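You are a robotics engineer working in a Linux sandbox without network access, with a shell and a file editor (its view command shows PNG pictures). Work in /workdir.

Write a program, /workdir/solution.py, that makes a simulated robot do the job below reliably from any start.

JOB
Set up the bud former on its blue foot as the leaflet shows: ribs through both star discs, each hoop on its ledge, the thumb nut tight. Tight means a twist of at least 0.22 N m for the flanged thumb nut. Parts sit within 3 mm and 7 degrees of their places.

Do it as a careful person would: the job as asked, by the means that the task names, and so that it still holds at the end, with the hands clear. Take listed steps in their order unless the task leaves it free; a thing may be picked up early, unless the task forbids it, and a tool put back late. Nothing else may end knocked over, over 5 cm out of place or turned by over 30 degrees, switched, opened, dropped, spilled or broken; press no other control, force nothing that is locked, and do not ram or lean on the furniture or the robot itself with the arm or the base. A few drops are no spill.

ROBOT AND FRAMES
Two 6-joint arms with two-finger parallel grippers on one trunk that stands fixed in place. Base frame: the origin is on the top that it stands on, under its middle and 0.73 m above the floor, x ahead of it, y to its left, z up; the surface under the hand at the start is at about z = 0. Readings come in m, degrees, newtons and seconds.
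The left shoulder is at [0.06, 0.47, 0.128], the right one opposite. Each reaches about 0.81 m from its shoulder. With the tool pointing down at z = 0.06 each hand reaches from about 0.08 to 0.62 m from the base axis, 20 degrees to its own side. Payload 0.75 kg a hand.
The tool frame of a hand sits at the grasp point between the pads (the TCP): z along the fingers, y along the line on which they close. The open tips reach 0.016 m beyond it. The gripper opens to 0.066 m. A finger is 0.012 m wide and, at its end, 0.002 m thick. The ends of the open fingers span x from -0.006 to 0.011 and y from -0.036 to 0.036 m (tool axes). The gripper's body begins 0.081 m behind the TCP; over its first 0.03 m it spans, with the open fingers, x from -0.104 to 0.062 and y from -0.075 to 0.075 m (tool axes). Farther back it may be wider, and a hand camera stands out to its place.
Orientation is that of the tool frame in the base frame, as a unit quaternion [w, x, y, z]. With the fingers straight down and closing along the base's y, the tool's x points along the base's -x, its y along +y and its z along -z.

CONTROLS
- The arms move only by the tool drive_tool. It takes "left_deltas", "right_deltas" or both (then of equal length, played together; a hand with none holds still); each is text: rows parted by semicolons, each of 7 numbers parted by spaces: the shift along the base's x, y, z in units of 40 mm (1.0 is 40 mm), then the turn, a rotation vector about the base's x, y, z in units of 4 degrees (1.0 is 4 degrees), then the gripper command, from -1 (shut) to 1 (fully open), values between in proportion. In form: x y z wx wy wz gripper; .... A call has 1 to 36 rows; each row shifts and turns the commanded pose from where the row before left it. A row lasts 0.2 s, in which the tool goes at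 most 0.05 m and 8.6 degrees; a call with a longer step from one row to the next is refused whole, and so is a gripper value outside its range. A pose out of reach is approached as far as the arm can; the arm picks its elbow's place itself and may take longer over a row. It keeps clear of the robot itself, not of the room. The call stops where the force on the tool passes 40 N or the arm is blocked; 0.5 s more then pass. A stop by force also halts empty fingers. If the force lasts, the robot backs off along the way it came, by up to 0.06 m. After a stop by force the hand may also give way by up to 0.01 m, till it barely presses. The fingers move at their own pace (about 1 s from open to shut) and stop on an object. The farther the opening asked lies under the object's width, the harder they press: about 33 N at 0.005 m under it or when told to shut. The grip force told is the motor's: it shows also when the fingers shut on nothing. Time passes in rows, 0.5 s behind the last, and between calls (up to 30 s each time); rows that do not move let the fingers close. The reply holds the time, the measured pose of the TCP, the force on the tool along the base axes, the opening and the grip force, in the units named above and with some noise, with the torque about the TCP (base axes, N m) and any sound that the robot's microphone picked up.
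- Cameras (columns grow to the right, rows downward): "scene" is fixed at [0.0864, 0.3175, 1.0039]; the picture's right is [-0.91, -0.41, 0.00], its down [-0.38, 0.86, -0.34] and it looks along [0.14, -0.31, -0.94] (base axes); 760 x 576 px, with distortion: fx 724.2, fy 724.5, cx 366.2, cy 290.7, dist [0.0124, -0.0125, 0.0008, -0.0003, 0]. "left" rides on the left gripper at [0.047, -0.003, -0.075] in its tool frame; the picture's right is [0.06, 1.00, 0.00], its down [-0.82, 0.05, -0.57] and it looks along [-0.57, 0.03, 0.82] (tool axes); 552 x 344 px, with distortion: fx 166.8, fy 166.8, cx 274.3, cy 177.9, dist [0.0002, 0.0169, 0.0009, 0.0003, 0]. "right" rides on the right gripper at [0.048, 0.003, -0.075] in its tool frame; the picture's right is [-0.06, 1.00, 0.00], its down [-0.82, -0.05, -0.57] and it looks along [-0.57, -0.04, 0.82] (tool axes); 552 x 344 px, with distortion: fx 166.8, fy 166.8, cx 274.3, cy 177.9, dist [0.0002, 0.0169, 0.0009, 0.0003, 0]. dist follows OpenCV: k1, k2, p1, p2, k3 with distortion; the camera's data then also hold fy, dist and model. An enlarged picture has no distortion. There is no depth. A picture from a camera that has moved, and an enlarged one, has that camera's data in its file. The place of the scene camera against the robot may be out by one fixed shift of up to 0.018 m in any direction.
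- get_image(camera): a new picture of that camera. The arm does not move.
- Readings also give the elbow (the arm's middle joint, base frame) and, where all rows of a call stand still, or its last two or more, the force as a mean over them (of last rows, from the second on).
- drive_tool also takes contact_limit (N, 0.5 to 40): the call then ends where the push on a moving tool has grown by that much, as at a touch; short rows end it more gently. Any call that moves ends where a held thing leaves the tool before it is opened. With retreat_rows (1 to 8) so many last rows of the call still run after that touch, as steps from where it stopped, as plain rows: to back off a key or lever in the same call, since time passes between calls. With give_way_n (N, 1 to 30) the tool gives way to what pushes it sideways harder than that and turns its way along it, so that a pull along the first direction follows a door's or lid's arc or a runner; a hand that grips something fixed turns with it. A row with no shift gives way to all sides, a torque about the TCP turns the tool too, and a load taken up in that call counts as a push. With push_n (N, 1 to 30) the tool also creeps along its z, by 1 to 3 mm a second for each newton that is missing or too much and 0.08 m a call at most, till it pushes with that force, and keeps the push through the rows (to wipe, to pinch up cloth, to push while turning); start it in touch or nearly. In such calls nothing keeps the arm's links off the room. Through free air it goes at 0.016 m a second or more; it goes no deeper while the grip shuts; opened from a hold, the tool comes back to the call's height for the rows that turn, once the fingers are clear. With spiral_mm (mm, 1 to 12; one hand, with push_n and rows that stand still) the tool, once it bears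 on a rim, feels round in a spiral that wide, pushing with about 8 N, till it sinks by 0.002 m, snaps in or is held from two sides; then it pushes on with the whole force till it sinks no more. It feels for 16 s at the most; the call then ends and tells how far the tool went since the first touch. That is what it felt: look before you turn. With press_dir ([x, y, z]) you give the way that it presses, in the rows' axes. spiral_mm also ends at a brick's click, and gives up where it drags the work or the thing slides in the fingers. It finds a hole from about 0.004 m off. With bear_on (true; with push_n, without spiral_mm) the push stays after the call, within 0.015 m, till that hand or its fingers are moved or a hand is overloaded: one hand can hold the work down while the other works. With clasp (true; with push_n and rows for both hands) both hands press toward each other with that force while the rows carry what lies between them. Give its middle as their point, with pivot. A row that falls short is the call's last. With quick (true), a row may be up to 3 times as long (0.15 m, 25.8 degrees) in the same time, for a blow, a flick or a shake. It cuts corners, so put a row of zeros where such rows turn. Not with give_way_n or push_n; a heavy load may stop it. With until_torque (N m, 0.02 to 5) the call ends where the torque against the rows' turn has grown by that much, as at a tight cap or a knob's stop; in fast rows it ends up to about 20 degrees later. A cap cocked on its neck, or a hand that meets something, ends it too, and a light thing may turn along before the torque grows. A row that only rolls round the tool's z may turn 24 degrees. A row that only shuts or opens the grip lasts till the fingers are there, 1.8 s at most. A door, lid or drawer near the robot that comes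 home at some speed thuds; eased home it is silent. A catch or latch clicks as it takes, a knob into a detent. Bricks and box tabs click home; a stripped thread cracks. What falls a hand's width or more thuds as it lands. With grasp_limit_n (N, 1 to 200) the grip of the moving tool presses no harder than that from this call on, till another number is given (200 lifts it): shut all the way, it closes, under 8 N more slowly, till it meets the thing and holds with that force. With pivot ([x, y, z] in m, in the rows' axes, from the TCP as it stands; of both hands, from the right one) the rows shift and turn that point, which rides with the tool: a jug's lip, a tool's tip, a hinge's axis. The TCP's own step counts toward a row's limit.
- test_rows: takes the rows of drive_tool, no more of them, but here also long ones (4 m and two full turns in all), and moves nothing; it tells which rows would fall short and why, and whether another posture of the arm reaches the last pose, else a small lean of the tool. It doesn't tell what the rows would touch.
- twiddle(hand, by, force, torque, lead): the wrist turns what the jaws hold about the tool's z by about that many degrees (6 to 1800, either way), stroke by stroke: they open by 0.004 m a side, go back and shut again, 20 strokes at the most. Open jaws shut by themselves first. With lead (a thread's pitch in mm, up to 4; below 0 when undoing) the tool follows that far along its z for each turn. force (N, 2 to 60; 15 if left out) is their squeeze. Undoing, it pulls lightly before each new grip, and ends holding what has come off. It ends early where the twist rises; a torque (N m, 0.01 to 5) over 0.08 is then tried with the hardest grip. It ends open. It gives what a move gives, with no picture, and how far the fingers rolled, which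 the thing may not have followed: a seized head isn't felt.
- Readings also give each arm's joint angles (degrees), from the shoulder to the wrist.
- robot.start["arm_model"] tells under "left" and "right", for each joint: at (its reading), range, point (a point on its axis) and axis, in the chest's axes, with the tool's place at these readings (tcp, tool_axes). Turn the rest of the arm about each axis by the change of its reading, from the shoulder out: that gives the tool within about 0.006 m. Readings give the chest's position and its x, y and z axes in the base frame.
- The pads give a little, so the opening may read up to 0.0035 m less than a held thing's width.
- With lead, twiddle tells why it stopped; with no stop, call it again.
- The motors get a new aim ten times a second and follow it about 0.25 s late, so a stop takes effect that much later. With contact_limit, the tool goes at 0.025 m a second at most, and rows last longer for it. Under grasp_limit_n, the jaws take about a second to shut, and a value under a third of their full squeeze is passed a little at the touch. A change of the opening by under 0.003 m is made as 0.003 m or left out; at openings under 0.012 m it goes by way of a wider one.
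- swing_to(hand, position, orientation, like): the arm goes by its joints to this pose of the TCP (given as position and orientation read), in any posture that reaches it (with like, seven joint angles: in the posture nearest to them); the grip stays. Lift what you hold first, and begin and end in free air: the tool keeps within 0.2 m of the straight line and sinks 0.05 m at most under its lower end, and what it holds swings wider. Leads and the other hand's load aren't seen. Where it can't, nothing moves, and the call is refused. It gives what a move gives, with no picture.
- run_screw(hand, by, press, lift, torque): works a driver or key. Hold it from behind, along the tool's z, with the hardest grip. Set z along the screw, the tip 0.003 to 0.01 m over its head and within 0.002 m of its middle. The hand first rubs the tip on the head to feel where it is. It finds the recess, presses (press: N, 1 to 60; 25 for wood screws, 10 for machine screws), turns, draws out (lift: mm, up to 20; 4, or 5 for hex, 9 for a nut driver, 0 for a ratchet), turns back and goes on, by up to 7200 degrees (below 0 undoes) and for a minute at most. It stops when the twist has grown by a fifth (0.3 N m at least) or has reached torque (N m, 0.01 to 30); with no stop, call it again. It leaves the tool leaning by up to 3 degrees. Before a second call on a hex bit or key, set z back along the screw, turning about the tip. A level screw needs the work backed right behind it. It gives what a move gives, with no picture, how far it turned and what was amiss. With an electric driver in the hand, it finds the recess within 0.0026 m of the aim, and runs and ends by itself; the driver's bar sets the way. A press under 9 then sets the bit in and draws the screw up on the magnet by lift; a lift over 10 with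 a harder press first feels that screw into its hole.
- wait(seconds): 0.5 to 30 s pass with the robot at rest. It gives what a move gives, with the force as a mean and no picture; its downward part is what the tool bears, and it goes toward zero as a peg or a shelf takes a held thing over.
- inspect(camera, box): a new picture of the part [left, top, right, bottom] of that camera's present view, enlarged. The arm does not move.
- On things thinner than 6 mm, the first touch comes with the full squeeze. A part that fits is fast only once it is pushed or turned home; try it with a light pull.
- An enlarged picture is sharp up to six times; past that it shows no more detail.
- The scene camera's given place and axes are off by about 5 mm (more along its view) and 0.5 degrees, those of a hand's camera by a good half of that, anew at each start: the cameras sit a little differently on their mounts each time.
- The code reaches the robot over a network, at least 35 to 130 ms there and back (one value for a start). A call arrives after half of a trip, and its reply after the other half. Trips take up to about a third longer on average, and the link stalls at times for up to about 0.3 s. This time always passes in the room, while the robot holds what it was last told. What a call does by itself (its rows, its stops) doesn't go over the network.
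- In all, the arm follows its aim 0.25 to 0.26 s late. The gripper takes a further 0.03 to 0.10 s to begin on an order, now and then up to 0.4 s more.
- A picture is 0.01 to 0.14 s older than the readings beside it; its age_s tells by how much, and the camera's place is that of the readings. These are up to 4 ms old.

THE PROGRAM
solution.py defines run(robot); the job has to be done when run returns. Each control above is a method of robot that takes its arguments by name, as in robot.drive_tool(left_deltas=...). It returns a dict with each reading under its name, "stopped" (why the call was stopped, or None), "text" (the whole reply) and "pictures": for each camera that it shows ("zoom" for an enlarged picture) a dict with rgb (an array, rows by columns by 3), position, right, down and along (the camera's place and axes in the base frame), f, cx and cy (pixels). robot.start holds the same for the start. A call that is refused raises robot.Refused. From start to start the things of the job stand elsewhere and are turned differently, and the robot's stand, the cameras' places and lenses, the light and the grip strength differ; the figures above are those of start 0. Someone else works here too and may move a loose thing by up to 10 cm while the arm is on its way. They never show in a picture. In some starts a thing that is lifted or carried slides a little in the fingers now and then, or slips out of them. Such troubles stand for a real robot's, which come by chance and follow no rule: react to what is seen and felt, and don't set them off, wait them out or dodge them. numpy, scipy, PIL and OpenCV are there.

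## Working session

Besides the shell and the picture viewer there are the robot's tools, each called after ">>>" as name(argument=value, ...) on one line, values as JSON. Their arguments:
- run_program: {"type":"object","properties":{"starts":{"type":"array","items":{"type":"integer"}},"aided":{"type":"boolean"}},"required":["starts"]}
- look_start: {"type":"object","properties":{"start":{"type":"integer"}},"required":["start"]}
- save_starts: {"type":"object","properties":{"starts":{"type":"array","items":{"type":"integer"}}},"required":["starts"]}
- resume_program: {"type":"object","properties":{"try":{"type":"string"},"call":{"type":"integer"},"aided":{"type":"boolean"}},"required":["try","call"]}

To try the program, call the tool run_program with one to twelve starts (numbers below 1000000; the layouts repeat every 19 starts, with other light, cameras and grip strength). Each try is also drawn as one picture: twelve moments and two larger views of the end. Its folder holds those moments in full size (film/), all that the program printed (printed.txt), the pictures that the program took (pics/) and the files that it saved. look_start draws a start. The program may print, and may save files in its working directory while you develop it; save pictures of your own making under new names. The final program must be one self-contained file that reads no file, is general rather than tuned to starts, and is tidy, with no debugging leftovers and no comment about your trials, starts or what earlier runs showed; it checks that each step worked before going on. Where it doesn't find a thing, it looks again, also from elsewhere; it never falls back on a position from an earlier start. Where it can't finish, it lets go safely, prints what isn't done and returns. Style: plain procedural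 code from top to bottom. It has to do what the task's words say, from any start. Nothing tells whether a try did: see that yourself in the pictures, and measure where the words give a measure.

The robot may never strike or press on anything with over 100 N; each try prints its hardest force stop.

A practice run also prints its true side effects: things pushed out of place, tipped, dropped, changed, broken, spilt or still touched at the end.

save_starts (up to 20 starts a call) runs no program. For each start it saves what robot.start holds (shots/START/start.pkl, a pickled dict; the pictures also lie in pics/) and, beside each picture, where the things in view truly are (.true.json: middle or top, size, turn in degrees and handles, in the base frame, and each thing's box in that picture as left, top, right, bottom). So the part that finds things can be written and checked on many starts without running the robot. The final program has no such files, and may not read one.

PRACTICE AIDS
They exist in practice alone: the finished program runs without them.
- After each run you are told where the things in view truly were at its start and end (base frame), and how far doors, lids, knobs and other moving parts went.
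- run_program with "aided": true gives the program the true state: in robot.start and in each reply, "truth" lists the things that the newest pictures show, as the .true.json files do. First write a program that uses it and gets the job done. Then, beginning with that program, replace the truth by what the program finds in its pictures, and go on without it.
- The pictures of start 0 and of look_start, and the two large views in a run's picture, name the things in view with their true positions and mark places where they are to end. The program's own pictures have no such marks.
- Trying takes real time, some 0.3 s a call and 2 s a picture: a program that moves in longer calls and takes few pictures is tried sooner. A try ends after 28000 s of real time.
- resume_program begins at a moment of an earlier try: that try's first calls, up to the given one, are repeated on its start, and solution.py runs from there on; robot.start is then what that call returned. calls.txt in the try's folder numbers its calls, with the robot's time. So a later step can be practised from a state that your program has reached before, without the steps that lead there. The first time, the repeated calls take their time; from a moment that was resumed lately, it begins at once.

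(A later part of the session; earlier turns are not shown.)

>>> run_program(starts=[175,180,181,183,184,187,189,190])

```text
start 175: the program ran to its end; ended at 2834 s after 1044 calls; force stops 0; side effects: none; picture: runs/039_start175/film.png
truly, at the start (base frame, m): plywood rib middle [0.19, 0.157, 0.082], turned -94.0 degrees; plywood rib middle [0.226, 0.155, 0.082], turned -94.0 degrees; plywood rib middle [0.262, 0.152, 0.082], turned -94.0 degrees; plywood rib middle [0.298, 0.15, 0.082], turned -94.0 degrees; plywood rib middle [0.334, 0.148, 0.082], turned -94.0 degrees; plywood rib middle [0.37, 0.146, 0.082], turned -94.0 degrees; plywood rib middle [0.406, 0.143, 0.082], turned -94.0 degrees; plywood rib middle [0.441, 0.141, 0.082], turned -94.0 degrees; short sleeve middle [0.335, 0.347, 0.018], turned 29.0 degrees; wide star disc middle [0.227, 0.277, 0.028], turned -171.0 degrees; long sleeve middle [0.384, 0.39, 0.026], turned 33.0 degrees; narrow star disc middle [0.429, 0.31, 0.028], turned -171.0 degrees; large former hoop middle [0.182, -0.162, 0.03], turned -174.0 degrees; middle former hoop middle [0.339, -0.146, 0.03], turned -174.0 degrees; small former hoop middle [0.182, -0.162, 0.03], turned -174.0 degrees; flanged thumb nut middle [0.451, 0.067, 0.01], turned -171.0 degrees
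truly, at the end (base frame, m): plywood rib middle [0.288, 0.053, 0.086], turned 134.0 degrees; plywood rib middle [0.288, -0.013, 0.086], turned -134.0 degrees; plywood rib middle [0.32, -0.026, 0.086], turned -89.0 degrees; plywood rib middle [0.274, 0.02, 0.086], turned -179.0 degrees; plywood rib middle [0.321, 0.072, 0.086], turned 90.0 degrees; plywood rib middle [0.353, -0.013, 0.086], turned -44.0 degrees; plywood rib middle [0.353, 0.051, 0.086], turned 45.0 degrees; plywood rib middle [0.366, 0.02, 0.086], turned -1.0 degrees; short sleeve middle [0.32, 0.02, 0.034], turned 105.0 degrees; wide star disc middle [0.32, 0.02, 0.056], turned 0.0 degrees; long sleeve middle [0.32, 0.02, 0.086], turned 51.0 degrees; narrow star disc middle [0.32, 0.02, 0.116], turned -92.0 degrees; large former hoop middle [0.341, 0.056, 0.085], turned -18.0 degrees; middle former hoop middle [0.339, -0.146, 0.03], turned -174.0 degrees; small former hoop middle [0.178, -0.155, 0.03], turned -174.0 degrees; flanged thumb nut middle [0.451, 0.067, 0.01], turned -171.0 degrees
Mishap: the large hoop is not in its place
Mishap: the large hoop is nowhere to be seen
Mishap: the large hoop is nowhere to be seen
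Mishap: the large hoop is nowhere to be seen
Mishap: the large hoop is nowhere to be seen
Mishap: the large hoop is nowhere to be seen
Mishap: the large hoop is nowhere to be seen
Mishap: the large hoop is nowhere to be seen
Mishap: the large hoop is nowhere to be seen
Not done: large hoop, middle hoop, small hoop, nut

start 180: the program ran to its end; ended at 1771 s after 730 calls; force stops 0; side effects: none; picture: runs/039_start180/film.png
truly, at the start (base frame, m): plywood rib middle [0.164, 0.12, 0.082], turned -95.0 degrees; plywood rib middle [0.2, 0.117, 0.082], turned -95.0 degrees; plywood rib middle [0.235, 0.113, 0.082], turned -95.0 degrees; plywood rib middle [0.271, 0.11, 0.082], turned -95.0 degrees; plywood rib middle [0.307, 0.107, 0.082], turned -95.0 degrees; plywood rib middle [0.343, 0.104, 0.082], turned -95.0 degrees; plywood rib middle [0.379, 0.101, 0.082], turned -95.0 degrees; plywood rib middle [0.415, 0.098, 0.082], turned -95.0 degrees; short sleeve middle [0.476, 0.32, 0.018], turned -88.0 degrees; wide star disc middle [0.271, 0.234, 0.028], turned -176.0 degrees; long sleeve middle [0.24, 0.331, 0.026], turned 54.0 degrees; narrow star disc middle [0.475, 0.247, 0.028], turned -176.0 degrees; large former hoop middle [0.196, -0.208, 0.03], turned 171.0 degrees; middle former hoop middle [0.352, -0.233, 0.03], turned 171.0 degrees; small former hoop middle [0.196, -0.208, 0.03], turned 171.0 degrees; flanged thumb nut middle [0.508, -0.112, 0.01], turned -137.0 degrees
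truly, at the end (base frame, m): plywood rib middle [0.324, -0.028, 0.086], turned 179.0 degrees; plywood rib middle [0.339, 0.003, 0.086], turned 134.0 degrees; plywood rib middle [0.336, -0.062, 0.086], turned -136.0 degrees; plywood rib middle [0.372, 0.015, 0.086], turned 89.0 degrees; plywood rib middle [0.368, -0.076, 0.086], turned -91.0 degrees; plywood rib middle [0.403, 0.0, 0.086], turned 44.0 degrees; plywood rib middle [0.401, -0.064, 0.086], turned -45.0 degrees; plywood rib middle [0.415, -0.033, 0.086], turned -1.0 degrees; short sleeve middle [0.37, -0.03, 0.034], turned 13.0 degrees; wide star disc middle [0.37, -0.03, 0.056], turned -2.0 degrees; long sleeve middle [0.37, -0.031, 0.086], turned -145.0 degrees; narrow star disc middle [0.37, -0.031, 0.116], turned 85.0 degrees; large former hoop middle [0.369, -0.03, 0.074], turned -98.0 degrees; middle former hoop middle [0.369, -0.03, 0.108], turned -39.0 degrees; small former hoop middle [0.369, -0.031, 0.138], turned 63.0 degrees; flanged thumb nut middle [0.37, -0.03, 0.166], turned -163.0 degrees
The bud former is set up and its nut is tight.

start 181: the program ran to its end; ended at 1811 s after 762 calls; force stops 0; side effects: none; picture: runs/039_start181/film.png
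truly, at the start (base frame, m): plywood rib middle [0.284, 0.158, 0.082], turned -92.0 degrees; plywood rib middle [0.32, 0.157, 0.082], turned -92.0 degrees; plywood rib middle [0.356, 0.155, 0.082], turned -92.0 degrees; plywood rib middle [0.392, 0.154, 0.082], turned -92.0 degrees; plywood rib middle [0.428, 0.153, 0.082], turned -92.0 degrees; plywood rib middle [0.464, 0.151, 0.082], turned -92.0 degrees; plywood rib middle [0.5, 0.15, 0.082], turned -92.0 degrees; plywood rib middle [0.536, 0.149, 0.082], turned -92.0 degrees; short sleeve middle [0.39, 0.364, 0.018], turned 94.0 degrees; wide star disc middle [0.29, 0.318, 0.028], turned 177.0 degrees; long sleeve middle [0.227, 0.107, 0.026], turned -56.0 degrees; narrow star disc middle [0.495, 0.307, 0.028], turned 177.0 degrees; large former hoop middle [0.32, -0.175, 0.03], turned -177.0 degrees; middle former hoop middle [0.478, -0.166, 0.03], turned -177.0 degrees; small former hoop middle [0.32, -0.175, 0.03], turned -177.0 degrees; flanged thumb nut middle [0.095, 0.12, 0.01], turned -14.0 degrees
truly, at the end (base frame, m): plywood rib middle [0.336, -0.011, 0.086], turned -136.0 degrees; plywood rib middle [0.368, -0.026, 0.086], turned -91.0 degrees; plywood rib middle [0.339, 0.054, 0.086], turned 134.0 degrees; plywood rib middle [0.324, 0.022, 0.086], turned 179.0 degrees; plywood rib middle [0.372, 0.066, 0.086], turned 89.0 degrees; plywood rib middle [0.401, -0.014, 0.086], turned -46.0 degrees; plywood rib middle [0.404, 0.051, 0.086], turned 44.0 degrees; plywood rib middle [0.416, 0.018, 0.086], turned 0.0 degrees; short sleeve middle [0.37, 0.02, 0.034], turned -167.0 degrees; wide star disc middle [0.37, 0.02, 0.056], turned -2.0 degrees; long sleeve middle [0.37, 0.02, 0.086],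 turned -167.0 degrees; narrow star disc middle [0.37, 0.02, 0.116], turned -95.0 degrees; large former hoop middle [0.37, 0.02, 0.074], turned 110.0 degrees; middle former hoop middle [0.369, 0.02, 0.108], turned -174.0 degrees; small former hoop middle [0.37, 0.02, 0.138], turned 69.0 degrees; flanged thumb nut middle [0.37, 0.02, 0.166], turned 121.0 degrees
The bud former is set up and its nut is tight.

start 183: the program ran to its end; ended at 1866 s after 757 calls; force stops 0; side effects: none; picture: runs/039_start183/film.png
truly, at the start (base frame, m): plywood rib middle [0.176, 0.2, 0.082], turned -90.0 degrees; plywood rib middle [0.212, 0.2, 0.082], turned -90.0 degrees; plywood rib middle [0.248, 0.2, 0.082], turned -90.0 degrees; plywood rib middle [0.284, 0.201, 0.082], turned -90.0 degrees; plywood rib middle [0.32, 0.201, 0.082], turned -90.0 degrees; plywood rib middle [0.356, 0.201, 0.082], turned -90.0 degrees; plywood rib middle [0.392, 0.201, 0.082], turned -90.0 degrees; plywood rib middle [0.428, 0.202, 0.082], turned -90.0 degrees; short sleeve middle [0.35, 0.413, 0.018], turned 90.0 degrees; wide star disc middle [0.237, 0.325, 0.028], turned -176.0 degrees; long sleeve middle [0.434, 0.44, 0.026], turned 100.0 degrees; narrow star disc middle [0.441, 0.341, 0.028], turned -176.0 degrees; large former hoop middle [0.208, -0.141, 0.03], turned -177.0 degrees; middle former hoop middle [0.365, -0.133, 0.03], turned -177.0 degrees; small former hoop middle [0.208, -0.141, 0.03], turned -177.0 degrees; flanged thumb nut middle [0.074, 0.298, 0.01], turned 180.0 degrees
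truly, at the end (base frame, m): plywood rib middle [0.289, 0.104, 0.086], turned 134.0 degrees; plywood rib middle [0.286, 0.04, 0.086], turned -136.0 degrees; plywood rib middle [0.318, 0.025, 0.086], turned -91.0 degrees; plywood rib middle [0.274, 0.073, 0.086], turned 179.0 degrees; plywood rib middle [0.322, 0.116, 0.086], turned 89.0 degrees; plywood rib middle [0.351, 0.036, 0.086], turned -46.0 degrees; plywood rib middle [0.354, 0.101, 0.086], turned 44.0 degrees; plywood rib middle [0.366, 0.068, 0.086], turned -1.0 degrees; short sleeve middle [0.32, 0.071, 0.034], turned -167.0 degrees; wide star disc middle [0.32, 0.071, 0.056], turned -2.0 degrees; long sleeve middle [0.32, 0.071, 0.086], turned 115.0 degrees; narrow star disc middle [0.32, 0.071, 0.116], turned 175.0 degrees; large former hoop middle [0.32, 0.07, 0.074], turned 158.0 degrees; middle former hoop middle [0.319, 0.07, 0.108], turned 128.0 degrees; small former hoop middle [0.32, 0.07, 0.138], turned 66.0 degrees; flanged thumb nut middle [0.32, 0.071, 0.166], turned 44.0 degrees
The bud former is set up and its nut is tight.

start 184: the program ran to its end; ended at 589 s after 257 calls; force stops 0; side effects: none; picture: runs/039_start184/film.png
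truly, at the start (base frame, m): plywood rib middle [0.227, 0.123, 0.082], turned -97.0 degrees; plywood rib middle [0.262, 0.119, 0.082], turned -97.0 degrees; plywood rib middle [0.298, 0.114, 0.082], turned -97.0 degrees; plywood rib middle [0.334, 0.11, 0.082], turned -97.0 degrees; plywood rib middle [0.369, 0.105, 0.082], turned -97.0 degrees; plywood rib middle [0.405, 0.101, 0.082], turned -97.0 degrees; plywood rib middle [0.441, 0.097, 0.082], turned -97.0 degrees; plywood rib middle [0.477, 0.092, 0.082], turned -97.0 degrees; short sleeve middle [0.213, -0.04, 0.018], turned -112.0 degrees; wide star disc middle [0.216, 0.303, 0.028], turned 164.0 degrees; long sleeve middle [0.146, 0.034, 0.026], turned 133.0 degrees; narrow star disc middle [0.414, 0.247, 0.028], turned 164.0 degrees; large former hoop middle [0.201, -0.225, 0.03], turned -175.0 degrees; middle former hoop middle [0.358, -0.211, 0.03], turned -175.0 degrees; small former hoop middle [0.201, -0.225, 0.03], turned -175.0 degrees; flanged thumb nut middle [0.147, 0.148, 0.01], turned -179.0 degrees
truly, at the end (base frame, m): plywood rib middle [0.227, 0.123, 0.082], turned -97.0 degrees; plywood rib middle [0.262, 0.119, 0.082], turned -97.0 degrees; plywood rib middle [0.298, 0.114, 0.082], turned -97.0 degrees; plywood rib middle [0.334, 0.11, 0.082], turned -97.0 degrees; plywood rib middle [0.369, 0.105, 0.082], turned -97.0 degrees; plywood rib middle [0.405, 0.101, 0.082], turned -97.0 degrees; plywood rib middle [0.441, 0.097, 0.082], turned -97.0 degrees; plywood rib middle [0.477, 0.092, 0.082], turned -97.0 degrees; short sleeve middle [0.213, -0.04, 0.018], turned -112.0 degrees; wide star disc middle [0.216, 0.303, 0.028], turned 164.0 degrees; long sleeve middle [0.146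, 0.034, 0.026], turned 133.0 degrees; narrow star disc middle [0.414, 0.247, 0.028], turned 164.0 degrees; large former hoop middle [0.201, -0.225, 0.03], turned -175.0 degrees; middle former hoop middle [0.358, -0.211, 0.03], turned -175.0 degrees; small former hoop middle [0.201, -0.225, 0.03], turned -175.0 degrees; flanged thumb nut middle [0.147, 0.148, 0.01], turned -179.0 degrees
Mishap: the right hand was stopped: stopped in row 31 (right hand): the arm was blocked; the commanded pose is now the measured one
Mishap: the right hand was stopped: stopped in row 36 (right hand): the arm was blocked; the commanded pose is now the measured one
Mishap: the right hand was stopped: stopped in row 36 (right hand): the arm was blocked; the commanded pose is now the measured one
Mishap: the right hand was stopped: stopped in row 36 (right hand): the arm was blocked; the commanded pose is now the measured one
Mishap: the right hand was stopped: stopped in row 36 (right hand): the arm was blocked; the commanded pose is now the measured one
Mishap: the right hand was stopped: stopped in row 36 (right hand): the arm was blocked; the commanded pose is now the measured one
Mishap: the right hand was stopped: stopped in row 36 (right hand): the arm was blocked; the commanded pose is now the measured one
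Mishap: the right hand was stopped: stopped in row 36 (right hand): the arm was blocked; the commanded pose is now the measured one
Mishap: the right hand was stopped: stopped in row 36 (right hand): the arm was blocked; the commanded pose is now the measured one
Mishap: the short sleeve is not where it was
Not done: short sleeve, wide disc, long sleeve, narrow disc, rib, rib, rib, rib, rib, rib, rib, rib, large hoop, middle hoop, small hoop, nut

start 187: the program ran to its end; ended at 1822 s after 753 calls; force stops 0; side effects: none; picture: runs/039_start187/film.png
truly, at the start (base frame, m): plywood rib middle [0.243, 0.104, 0.082], turned -89.0 degrees; plywood rib middle [0.279, 0.105, 0.082], turned -89.0 degrees; plywood rib middle [0.315, 0.105, 0.082], turned -89.0 degrees; plywood rib middle [0.351, 0.106, 0.082], turned -89.0 degrees; plywood rib middle [0.387, 0.107, 0.082], turned -89.0 degrees; plywood rib middle [0.423, 0.107, 0.082], turned -89.0 degrees; plywood rib middle [0.459, 0.108, 0.082], turned -89.0 degrees; plywood rib middle [0.495, 0.108, 0.082], turned -89.0 degrees; short sleeve middle [0.213, 0.044, 0.018], turned 119.0 degrees; wide star disc middle [0.251, 0.238, 0.028], turned -179.0 degrees; long sleeve middle [0.497, 0.324, 0.026], turned 46.0 degrees; narrow star disc middle [0.456, 0.243, 0.028], turned -179.0 degrees; large former hoop middle [0.259, -0.232, 0.03], turned -175.0 degrees; middle former hoop middle [0.417, -0.217, 0.03], turned -175.0 degrees; small former hoop middle [0.259, -0.232, 0.03], turned -175.0 degrees; flanged thumb nut middle [0.185, -0.063, 0.01], turned 18.0 degrees
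truly, at the end (base frame, m): plywood rib middle [0.325, -0.029, 0.086], turned 179.0 degrees; plywood rib middle [0.339, -0.062, 0.086], turned -136.0 degrees; plywood rib middle [0.371, -0.075, 0.086], turned -91.0 degrees; plywood rib middle [0.371, 0.017, 0.086], turned 89.0 degrees; plywood rib middle [0.403, 0.003, 0.086], turned 45.0 degrees; plywood rib middle [0.338, 0.003, 0.086], turned 134.0 degrees; plywood rib middle [0.404, -0.062, 0.086], turned -46.0 degrees; plywood rib middle [0.417, -0.029, 0.086], turned -1.0 degrees; short sleeve middle [0.371, -0.029, 0.034], turned 151.0 degrees; wide star disc middle [0.371, -0.029, 0.056], turned 0.0 degrees; narrow star disc middle [0.371, -0.029, 0.116], turned 179.0 degrees; large former hoop middle [0.371, -0.03, 0.074], turned -90.0 degrees; middle former hoop middle [0.371, -0.029, 0.108], turned -120.0 degrees; small former hoop middle [0.371, -0.029, 0.138], turned 72.0 degrees; flanged thumb nut middle [0.371, -0.029, 0.166], turned -9.0 degrees; pink petal middle [0.36, -0.495, 0.057], turned 0.0 degrees
The bud former is set up and its nut is tight.

start 189: the program ran to its end; ended at 1956 s after 791 calls; force stops 0; side effects: none; picture: runs/039_start189/film.png
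truly, at the start (base frame, m): plywood rib middle [0.265, 0.136, 0.082], turned -91.0 degrees; plywood rib middle [0.301, 0.136, 0.082], turned -91.0 degrees; plywood rib middle [0.337, 0.135, 0.082], turned -91.0 degrees; plywood rib middle [0.373, 0.135, 0.082], turned -91.0 degrees; plywood rib middle [0.409, 0.134, 0.082], turned -91.0 degrees; plywood rib middle [0.445, 0.133, 0.082], turned -91.0 degrees; plywood rib middle [0.481, 0.133, 0.082], turned -91.0 degrees; plywood rib middle [0.517, 0.132, 0.082], turned -91.0 degrees; short sleeve middle [0.485, 0.339, 0.018], turned -45.0 degrees; wide star disc middle [0.181, 0.254, 0.028], turned 178.0 degrees; long sleeve middle [0.473, -0.019, 0.026], turned 96.0 degrees; narrow star disc middle [0.386, 0.247, 0.028], turned 178.0 degrees; large former hoop middle [0.292, -0.218, 0.03], turned 179.0 degrees; middle former hoop middle [0.45, -0.222, 0.03], turned 179.0 degrees; small former hoop middle [0.292, -0.218, 0.03], turned 179.0 degrees; flanged thumb nut middle [0.505, 0.057, 0.01], turned -95.0 degrees
truly, at the end (base frame, m): plywood rib middle [0.324, -0.029, 0.086], turned 179.0 degrees; plywood rib middle [0.336, -0.062, 0.086], turned -136.0 degrees; plywood rib middle [0.368, -0.077, 0.086], turned -91.0 degrees; plywood rib middle [0.339, 0.003, 0.086], turned 134.0 degrees; plywood rib middle [0.404, 0.0, 0.086], turned 44.0 degrees; plywood rib middle [0.372, 0.015, 0.086], turned 89.0 degrees; plywood rib middle [0.401, -0.065, 0.086], turned -46.0 degrees; plywood rib middle [0.416, -0.033, 0.086], turned -1.0 degrees; short sleeve middle [0.37, -0.031, 0.034], turned 43.0 degrees; wide star disc middle [0.37, -0.031, 0.056], turned 88.0 degrees; narrow star disc middle [0.37,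 -0.03, 0.116], turned 175.0 degrees; large former hoop middle [0.37, -0.031, 0.074], turned -54.0 degrees; middle former hoop middle [0.37, -0.031, 0.108], turned -120.0 degrees; small former hoop middle [0.37, -0.031, 0.138], turned -164.0 degrees; flanged thumb nut middle [0.37, -0.031, 0.166], turned -76.0 degrees; pink petal middle [0.36, -0.495, 0.057], turned 0.0 degrees
Mishap: the left hand was stopped: stopped in row 11 (left hand): the held thing left the tool; the commanded pose is now the measured one
The bud former is set up and its nut is tight.

start 190: the program ran to its end; ended at 1806 s after 768 calls; force stops 0; side effects: none; picture: runs/039_start190/film.png
truly, at the start (base frame, m): plywood rib middle [0.228, 0.115, 0.082], turned -93.0 degrees; plywood rib middle [0.264, 0.113, 0.082], turned -93.0 degrees; plywood rib middle [0.3, 0.112, 0.082], turned -93.0 degrees; plywood rib middle [0.336, 0.11, 0.082], turned -93.0 degrees; plywood rib middle [0.372, 0.108, 0.082], turned -93.0 degrees; plywood rib middle [0.408, 0.107, 0.082], turned -93.0 degrees; plywood rib middle [0.444, 0.105, 0.082], turned -93.0 degrees; plywood rib middle [0.48, 0.103, 0.082], turned -93.0 degrees; short sleeve middle [0.127, 0.013, 0.018], turned 45.0 degrees; wide star disc middle [0.259, 0.253, 0.028], turned -162.0 degrees; long sleeve middle [0.144, 0.294, 0.026], turned -108.0 degrees; narrow star disc middle [0.454, 0.316, 0.028], turned -162.0 degrees; large former hoop middle [0.192, -0.232, 0.03], turned 176.0 degrees; middle former hoop middle [0.35, -0.244, 0.03], turned 176.0 degrees; small former hoop middle [0.192, -0.232, 0.03], turned 176.0 degrees; flanged thumb nut middle [0.458, 0.016, 0.01], turned 96.0 degrees
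truly, at the end (base frame, m): plywood rib middle [0.274, -0.028, 0.086], turned 179.0 degrees; plywood rib middle [0.286, -0.061, 0.086], turned -136.0 degrees; plywood rib middle [0.289, 0.003, 0.086], turned 134.0 degrees; plywood rib middle [0.318, -0.077, 0.086], turned -91.0 degrees; plywood rib middle [0.322, 0.015, 0.086], turned 89.0 degrees; plywood rib middle [0.354, 0.001, 0.086], turned 44.0 degrees; plywood rib middle [0.351, -0.064, 0.086], turned -46.0 degrees; plywood rib middle [0.366, -0.032, 0.086], turned -1.0 degrees; wide star disc middle [0.32, -0.03, 0.056], turned -2.0 degrees; long sleeve middle [0.32, -0.03, 0.086], turned 151.0 degrees; narrow star disc middle [0.32, -0.03, 0.116], turned 85.0 degrees; large former hoop middle [0.32, -0.031, 0.074], turned -104.0 degrees; middle former hoop middle [0.32, -0.031, 0.108], turned -42.0 degrees; small former hoop middle [0.32, -0.031, 0.138], turned -74.0 degrees; flanged thumb nut middle [0.32, -0.03, 0.166], turned 113.0 degrees; pink petal middle [0.31, -0.495, 0.057], turned 0.0 degrees
Mishap: the left arm does not reach that far
The bud former is set up and its nut is tight.
```

```bash
cd /workdir && nproc && ls runs/039_start175 runs/039_start184 && ls runs/039_start184/pics | wc -l && ls runs/039_start175/pics | wc -l && cut -c1-260 runs/039_start184/calls.txt | sed -n 1,120p
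```

```text
2
runs/039_start175:
calls.txt
film
film.png
pics
printed.txt
solution.py

runs/039_start184:
calls.txt
film
film.png
pics
printed.txt
solution.py
194
946
1 5.3 s drive_tool
2 12.7 s drive_tool
3 13.6 s drive_tool
4 14.4 s drive_tool
5 15.9 s drive_tool
6 16.0 s inspect
7 16.2 s inspect
8 18.8 s drive_tool
9 19.0 s inspect
10 19.1 s inspect
11 21.2 s drive_tool
12 21.4 s inspect
13 21.6 s inspect
14 23.3 s drive_tool
15 23.4 s inspect
16 23.6 s inspect
17 25.7 s drive_tool
18 25.8 s inspect
19 26.0 s inspect
20 28.2 s drive_tool
21 28.4 s inspect
22 28.6 s inspect
23 30.2 s drive_tool
24 30.3 s inspect
25 30.5 s inspect
26 32.8 s drive_tool
27 32.9 s inspect
28 33.1 s inspect
29 35.1 s drive_tool
30 35.2 s inspect
31 35.4 s inspect
32 38.2 s drive_tool
33 38.3 s inspect
34 39.9 s drive_tool
35 40.0 s inspect
36 41.5 s drive_tool
37 41.6 s inspect
38 43.1 s drive_tool
39 43.3 s inspect
40 44.6 s drive_tool
41 44.7 s inspect
42 46.0 s drive_tool
43 46.1 s inspect
44 47.2 s drive_tool
45 48.1 s drive_tool
46 54.4 s drive_tool
47 54.5 s inspect
48 54.7 s inspect
49 61.0 s drive_tool
50 61.1 s inspect
51 61.3 s inspect
52 67.1 s drive_tool
53 67.2 s inspect
54 67.4 s inspect
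55 72.0 s drive_tool
56 72.1 s inspect
57 72.3 s inspect
58 76.9 s drive_tool
59 77.0 s inspect
60 77.2 s inspect
61 83.2 s drive_tool
62 83.3 s inspect
63 83.5 s inspect
64 88.6 s drive_tool
65 88.7 s inspect
66 88.9 s inspect
67 94.2 s drive_tool
68 94.3 s inspect
69 98.8 s drive_tool
70 98.9 s inspect
71 102.8 s drive_tool
72 102.9 s inspect
73 107.2 s drive_tool
74 107.3 s inspect
75 111.6 s drive_tool
76 111.7 s inspect
77 116.0 s drive_tool
78 116.1 s inspect
79 121.4 s drive_tool
80 152.4 s drive_tool
81 158.1 s drive_tool
82 158.3 s inspect
83 162.8 s drive_tool
84 162.9 s inspect
85 166.6 s drive_tool
86 166.7 s inspect
87 171.2 s drive_tool
88 171.3 s inspect
89 175.6 s drive_tool
90 175.7 s inspect
91 179.6 s drive_tool
92 179.7 s inspect
93 184.0 s drive_tool
94 185.4 s drive_tool
95 185.5 s inspect
96 187.0 s drive_tool
97 187.1 s inspect
98 188.6 s drive_tool
99 188.7 s inspect
100 190.4 s drive_tool
101 190.6 s inspect
102 191.8 s drive_tool
103 192.0 s inspect
104 193.9 s drive_tool
105 194.2 s inspect
106 211.2 s drive_tool
107 218.2 s drive_tool
108 218.3 s inspect
109 222.6 s drive_tool
110 222.7 s inspect
111 226.6 s drive_tool
112 226.7 s inspect
113 231.0 s drive_tool
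114 231.1 s inspect
115 235.0 s drive_tool
116 235.1 s inspect
117 239.8 s drive_tool
118 239.9 s inspect
119 246.0 s drive_tool
120 247.3 s drive_tool
```

View /workdir/runs/039_start175/film.png

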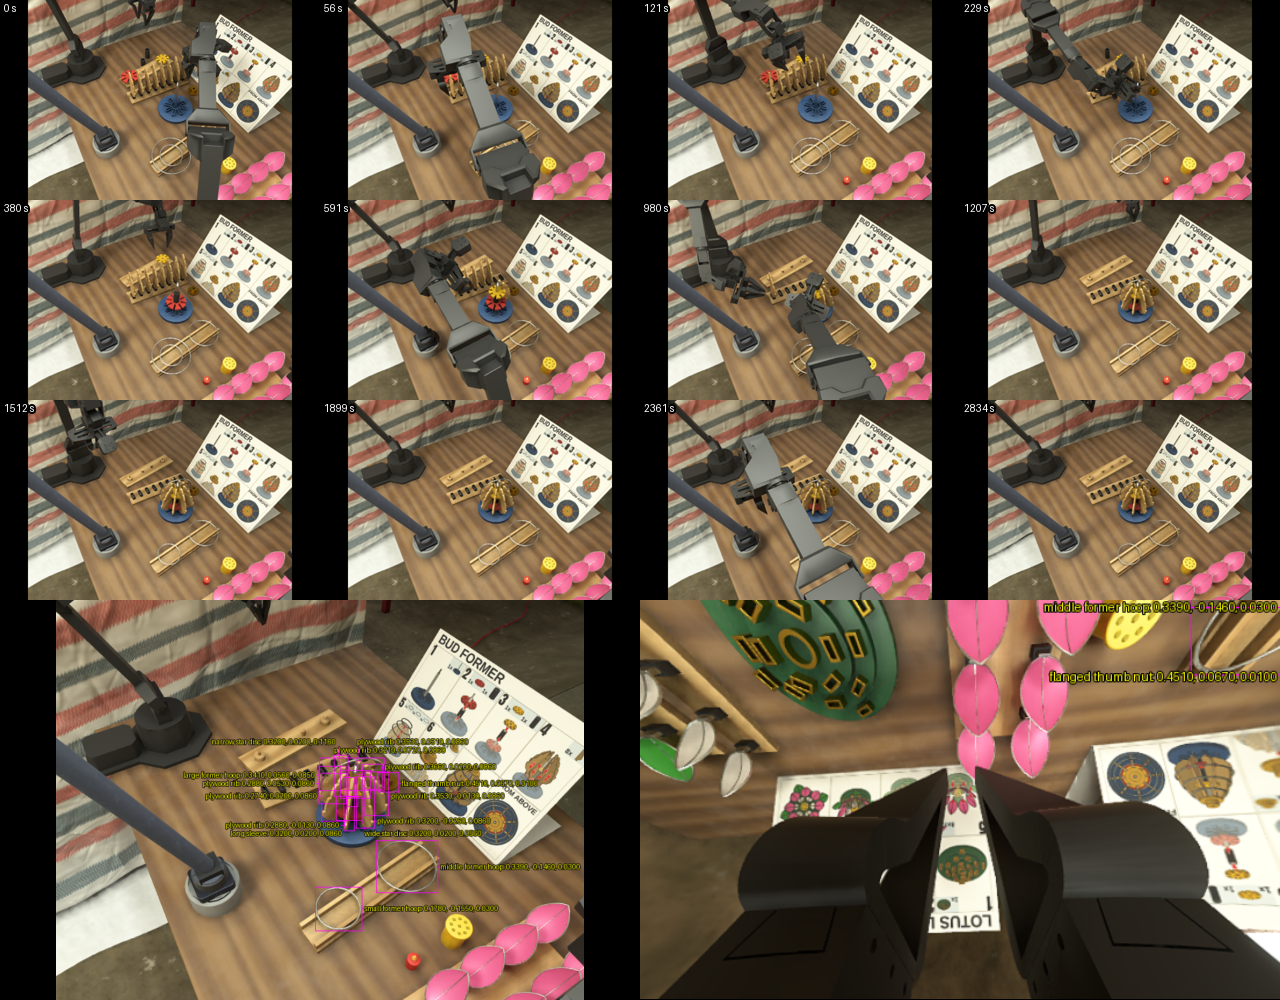

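View /workdir/runs/039_start184/film.png

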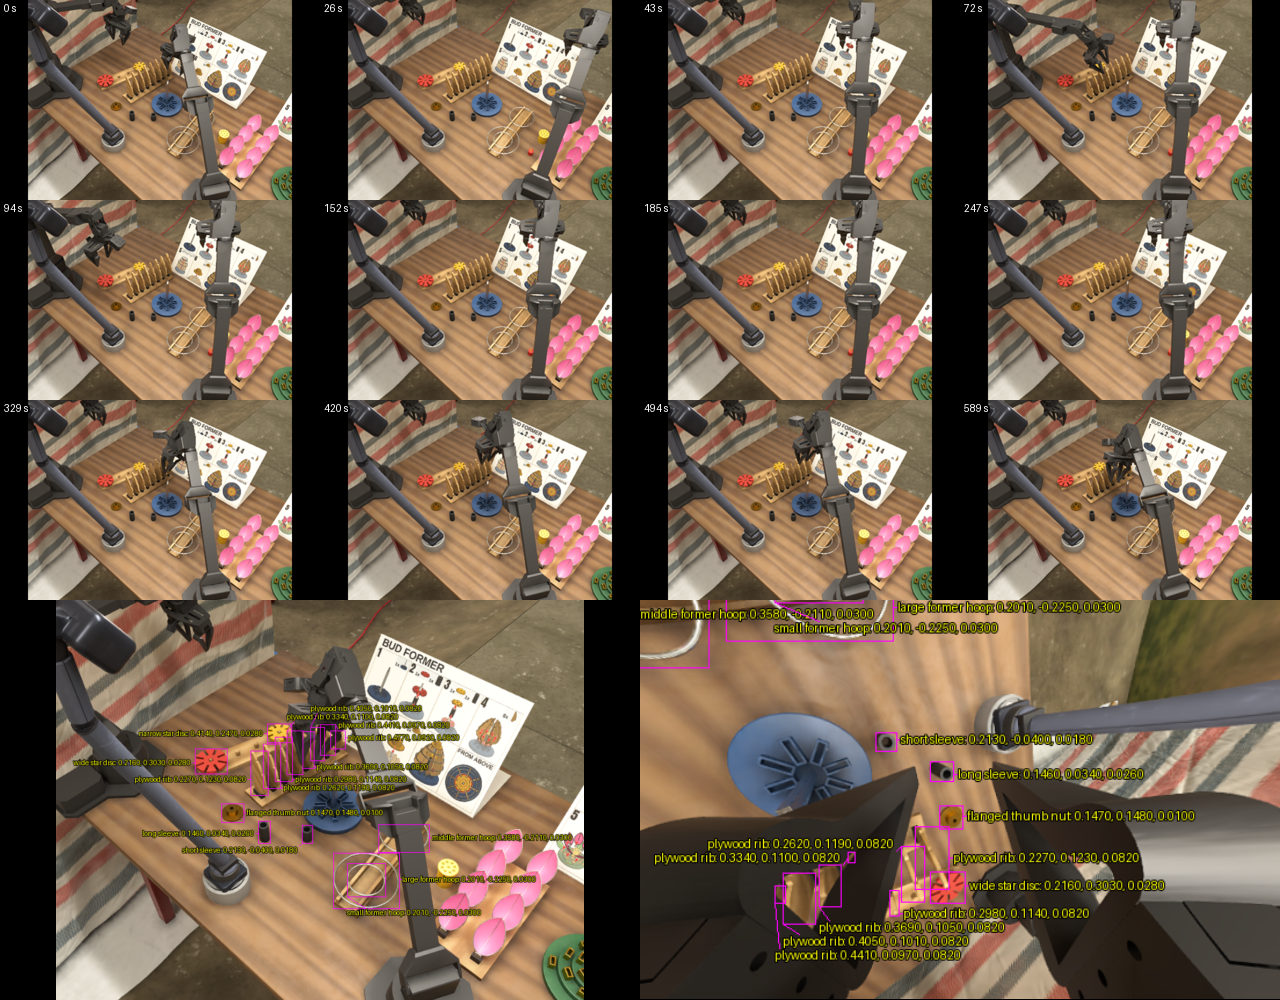

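```bash
cd /workdir && wc -l src/*.py && cut -c1-260 runs/039_start184/calls.txt | sed -n 120,260p | grep -v inspect | tr '\n' ';' && ls runs/039_start184/pics | tail -30 && cat build.sh
```

```text
   169 src/a_geo.py
   177 src/b_fit.py
   133 src/c_parts.py
   109 src/d_arm.py
   223 src/e_move.py
   118 src/f_look.py
   329 src/g_find.py
   202 src/h_plan.py
   260 src/i_act.py
   275 src/j_set.py
    88 src/k_run.py
   119 src/z_debug.py
  2202 total
120 247.3 s drive_tool;122 248.8 s drive_tool;124 250.4 s drive_tool;126 251.7 s drive_tool;128 252.9 s drive_tool;130 253.9 s drive_tool;132 279.1 s drive_tool;133 280.8 s drive_tool;135 282.0 s drive_tool;136 283.1 s drive_tool;137 284.1 s drive_tool;138 285.3 s drive_tool;139 286.2 s drive_tool;140 294.1 s drive_tool;141 302.4 s drive_tool;142 303.5 s drive_tool;145 312.1 s drive_tool;146 313.4 s drive_tool;148 314.4 s drive_tool;149 315.4 s drive_tool;150 316.4 s drive_tool;151 317.3 s drive_tool;152 325.1 s drive_tool;153 327.4 s drive_tool;154 329.3 s drive_tool;155 337.6 s drive_tool;156 339.1 s drive_tool;159 347.9 s drive_tool;160 349.1 s drive_tool;162 350.3 s drive_tool;163 351.4 s drive_tool;164 352.5 s drive_tool;165 353.5 s drive_tool;166 361.8 s drive_tool;167 363.7 s drive_tool;170 372.0 s drive_tool;171 373.3 s drive_tool;173 374.4 s drive_tool;174 375.4 s drive_tool;175 376.4 s drive_tool;176 377.4 s drive_tool;177 385.7 s drive_tool;178 387.6 s drive_tool;181 396.1 s drive_tool;182 397.4 s drive_tool;184 398.8 s drive_tool;185 399.9 s drive_tool;186 400.9 s drive_tool;187 401.8 s drive_tool;188 410.1 s drive_tool;189 411.9 s drive_tool;192 420.0 s drive_tool;193 421.2 s drive_tool;195 422.8 s drive_tool;196 423.8 s drive_tool;197 424.9 s drive_tool;198 425.9 s drive_tool;199 434.2 s drive_tool;200 436.1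 s drive_tool;203 444.8 s drive_tool;204 446.2 s drive_tool;206 447.3 s drive_tool;207 448.3 s drive_tool;208 449.3 s drive_tool;209 450.3 s drive_tool;210 458.6 s drive_tool;211 460.7 s drive_tool;214 468.3 s drive_tool;215 469.7 s drive_tool;217 470.7 s drive_tool;218 471.7 s drive_tool;219 472.8 s drive_tool;220 473.8 s drive_tool;221 482.1 s drive_tool;222 484.0 s drive_tool;225 492.6 s drive_tool;226 493.8 s drive_tool;228 495.3 s drive_tool;229 496.3 s drive_tool;230 497.1 s drive_tool;231 498.0 s drive_tool;232 505.8 s drive_tool;233 508.2 s drive_tool;234 509.8 s drive_tool;235 517.7 s drive_tool;236 518.7 s drive_tool;237 520.4 s drive_tool;238 525.8 s drive_tool;239 527.1 s drive_tool;240 534.9 s drive_tool;241 536.5 s drive_tool;242 538.1 s drive_tool;243 542.5 s drive_tool;244 543.9 s drive_tool;245 551.7 s drive_tool;246 553.8 s drive_tool;247 560.0 s drive_tool;248 567.8 s drive_tool;249 568.8 s drive_tool;250 575.1 s drive_tool;251 582.9 s drive_tool;252 584.1 s drive_tool;254 586.3 s drive_tool;255 587.1 s drive_tool;256 588.1 s drive_tool;257 589.3 s drive_tool;212_zoom.json
212_zoom.png
216_zoom.json
216_zoom.png
223_zoom.json
223_zoom.png
224_zoom.json
224_zoom.png
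228_zoom.json
228_zoom.png
235_zoom.json
235_zoom.png
236_zoom.json
236_zoom.png
240_zoom.json
240_zoom.png
247_zoom.json
247_zoom.png
248_zoom.json
248_zoom.png
252_zoom.json
252_zoom.png
259_zoom.json
259_zoom.png
260_zoom.json
260_zoom.png
264_zoom.json
264_zoom.png
293_zoom.json
293_zoom.png
#!/bin/bash
# build.sh [exp.py] [state files...]
cd /workdir; cat src/[a-y]_*.py src/z_debug.py ${1:-exp.py} > solution.py; shift
if [ -n "$1" ]; then echo "RESUME = [" >> solution.py; for f in "$@"; do echo "'$(base64 -w0 $f)'," >> solution.py; done; echo "]" >> solution.py; fi
python3 -m py_compile solution.py
```

```bash
cd /workdir && grep -n "^def \|^class \|^# ---" solution.py | cut -c1-140
```

```text
20:# ---------------------------------------------------------------- poses
22:def pose(shift=(0, 0, 0), turn=(0, 0, 0)):
29:def spin(angle):
33:def inv(T):
37:def apply(T, points):
41:def turn_of(T):
46:def dot(a, b):
50:def norm(v):
54:def unit(v):
58:def azimuth(v):
62:def heading(angle):
66:def wrap(angle, period=360):
70:def cheapness(option):
74:def tilt_of(T):
78:def levelled(T):
82:def nudged(T, step):
89:def gap(A, B):
94:# ---------------------------------------------------------------- shapes
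96:def prism(outline, z0, z1):
100:def block(x0, x1, y0, y1, z0, z1):
104:def circle(radius, sides=48, start=0):
108:def rod(radius, z0, z1, sides=32):
112:def around(pieces, count):
116:def shape(pieces, spacing=1.5):
143:def hidden(points, eye, bodies):
158:def clearance(bodies, cloud):
172:# ---------------------------------------------------------------- fitting shapes to pictures
174:def slopes_of(image):
179:def make_view(picture):
190:def project(view, points):
202:def in_frame(view, uv, margin=3):
207:def sample(image, uv):
212:def moments(gx, gy):
216:def edge_strength(xx, xy, yy, nx, ny, share):
222:def seen_edges(view, bodies, others=(), most=900):
239:def edge_normals(view, points, along):
245:def edge_offsets(view, uv, normal, reach):
258:def fit(views, parts, T, spread, others=(), reaches=(8, 5, 3, 2), prior=None):
296:def edge_maps(slopes, blur):
305:def slide(view, parts, poses, reach, others=(), keep=3, most=300, weight=1):
329:def match(view, parts, poses, reach, spread, others=(), keep=3):
336:def squared(views, kind, T):
348:# ---------------------------------------------------------------- the parts of the kit
356:def foot_pieces():
363:def disc_pieces(radius):
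372:def rib_pieces():
380:def rack_pieces():
386:def hoop_pieces(radius):
391:def grasp(point, lean, depth, flip=0, side=0):
396:def rests(pieces, tip, angles):
403:def sleeve_kind(height):
411:def disc_kind(radius):
428:def rib_kind():
439:def hoop_kind(radius):
448:def nut_kind():
458:def make_kinds():
481:# ---------------------------------------------------------------- the arms' geometry
494:def finger_shape(side):
511:def make_arm(model, chest):
519:def links(arm, q):
526:def joints_for(arm, T):
537:def leverage(q):
544:def joint_errors(cal, q):
549:def tool_at(arm, q):
554:def joints_to(arm, T):
560:def eased(arm, T, slack):
567:def backed(arm, T, far):
572:def strain(arm, q):
581:def hand_solids(tool, opening):
585:def solids(arm, q, opening):
590:# ---------------------------------------------------------------- moving the arms
592:class Trouble(Exception):
596:def other(hand):
600:def read_pose(hand):
605:def joints_now(hand):
609:def tool_pose(hand):
613:def opening_now(hand):
617:def play(hand, steps, **options):
629:def drive(hand, path, **options):
643:def lag(q, way):
650:def forget_aim(hand):
656:def correct_aim(hand, goal, moved):
667:def follow(hand, path, free=True):
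677:def line(hand, A, B, pace):
683:def glide(hand, T, pace=6, free=True):
688:def land(hand, T, within, back, point=(0, 0, 0)):
698:def set_jaws(hand, opening):
703:def body_of(name):
707:def part_pose(hand):
711:def on_foot(T):
715:def bodies(without=()):
726:def obstacles(hand, without=(), other_hand=True):
734:def room(hand, q, cloud):
741:def spaced(arm, stops, pace):
752:def raised(arm, q, shift):
761:def route(hand, goal):
792:def travel(hand, goal):
804:def park(hand):
812:# ---------------------------------------------------------------- cameras and calibration
814:def eye_pose(arm, q, cal):
818:def picture(camera, points, margin=0):
836:def sight_fingers(hand):
846:def calibrate(hand, view, T, cov):
864:def gazing(arm, target, distance, turn, tilt, roll=0):
870:def vantage(hand, target, distance, turn=0, tilt=40, roll=0):
882:def table_grid(spacing):
888:def sight_foot_roughly(hand):
906:def calibrate_hand(hand):
927:# ---------------------------------------------------------------- finding the parts
934:def missing(names):
938:def pending(kind):
942:def racked():
946:def socket(name):
951:def about_tab(T, turn, lift=0):
955:def leanings(T):
960:def lose(name):
965:def find_leaflet(view):
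973:def top_view(views, middle, half, level, dark):
999:def taken(points):
1010:def distinct(kind, poses, apart, most=np.inf):
1019:def candidates(kind, views, middle, reach):
1032:def weigh(views, parts, T, spread):
1040:def sleeve_candidates(name, views, T):
1050:def hung_candidates(name, views):
1059:def has_room(name, T):
1067:def borne(name, T):
1073:def identify(names, views, middle, reach):
1091:def in_socket(views, T):
1101:def identify_rack(views, middle, reach):
1117:def refine_leaflet(views):
1125:def add_stand(name, first, second, pieces):
1132:def peg_board(length):
1136:def hoop_rails(length):
1140:def identify_all(views):
1152:def survey_views(hand, places):
1163:def survey_places(hand, shift=0):
1169:def survey(mishaps):
1194:def nearest_hand(place):
1198:def find_again(names):
1215:def find_foot(hand):
1229:def start_up(robot):
1247:# ---------------------------------------------------------------- choosing a hand and a grasp
1252:def jaws_for(width):
1256:def seats(name):
1272:def rib_pose(seat, out, side, up=20, lean=0, yaw=0):
1277:def hoop_pose(kind, T, angle):
1282:def undrooped(kind, T):
1290:def way_in(kind, seat, drop, yaw=0):
1300:def way_out(kind, T):
1307:def reach_lane(hand, P, width):
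1312:def lane_strain(hand, lane):
1323:def crowding(groups, cloud, needed=1):
1333:def best_lane(hand, options, cloud):
1347:def best_pick(hand, name, G, width, cloud):
1358:def best_place(hand, name, G, width, cloud):
1371:def placings(hand, name):
1378:def meeting_place(giver, name, first, second):
1395:def opened_hand(P, width):
1400:def plan_handover(giver, name, G, width, takes):
1415:def plan_pick(name, whim):
1432:def plan_drag(hand, name):
1448:# ---------------------------------------------------------------- taking and holding parts
1453:def look_at(camera, name, poses, margin):
1457:def sight(view, name, poses, doubt, spread):
1464:def assembly():
1469:def foot_in(view):
1477:def sight_foot(hand, points, needed=True):
1488:def side_views(name, T):
1497:def sight_in_all(views, name, poses, doubt, spread):
1503:def holding(hand):
1507:def check_hold(hand):
1532:def rack_parts(name):
1538:def sight_rack(hand, name):
1548:def take(hand, name, turn, G, width):
1582:def let_go(hand):
1592:def carry(hand, poses, pace):
1598:def lift_clear(hand):
1615:def unrack(hand):
1633:def drag(name, hand, start, end):
1645:def pick(names, whim):
1661:def hand_over(giver, meeting, turn, G, width):
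1675:def put_down(hand):
1696:# ---------------------------------------------------------------- setting parts
1702:def post_observer(hand, seat, yaw):
1719:def land_part(hand, T, within, back, point=(0, 0, 0)):
1724:def sway_about(hand, T, sway):
1733:def feed(hand, goal, sway):
1751:def at_height(seat, z):
1755:def thread_on(hand, seat, drop):
1770:def lay_hoop(hand, seat, drop):
1780:def rib_offset(hand, seat, point):
1784:def enter_slot(hand, seat, disc, view, yaw):
1802:def enter_socket(hand, seat):
1824:def slot_in(hand, seat, yaw):
1836:def confirm(hand, name, seat):
1852:def set_part(hand, seat, drop, yaw):
1876:def over_nut(hand, place, twist, back=0):
1886:def twist_now(hand):
1891:def wring(hand):
1902:def screw_on(hand, place):
1923:def tighten():
1956:# ---------------------------------------------------------------- the job
1961:def install(kind, mishaps):
1985:def draw_back():
1998:def do_step(kind, left, mishaps):
2012:def stand_down(mishaps):
2021:def persist(action, *details):
2032:def run(robot):
```

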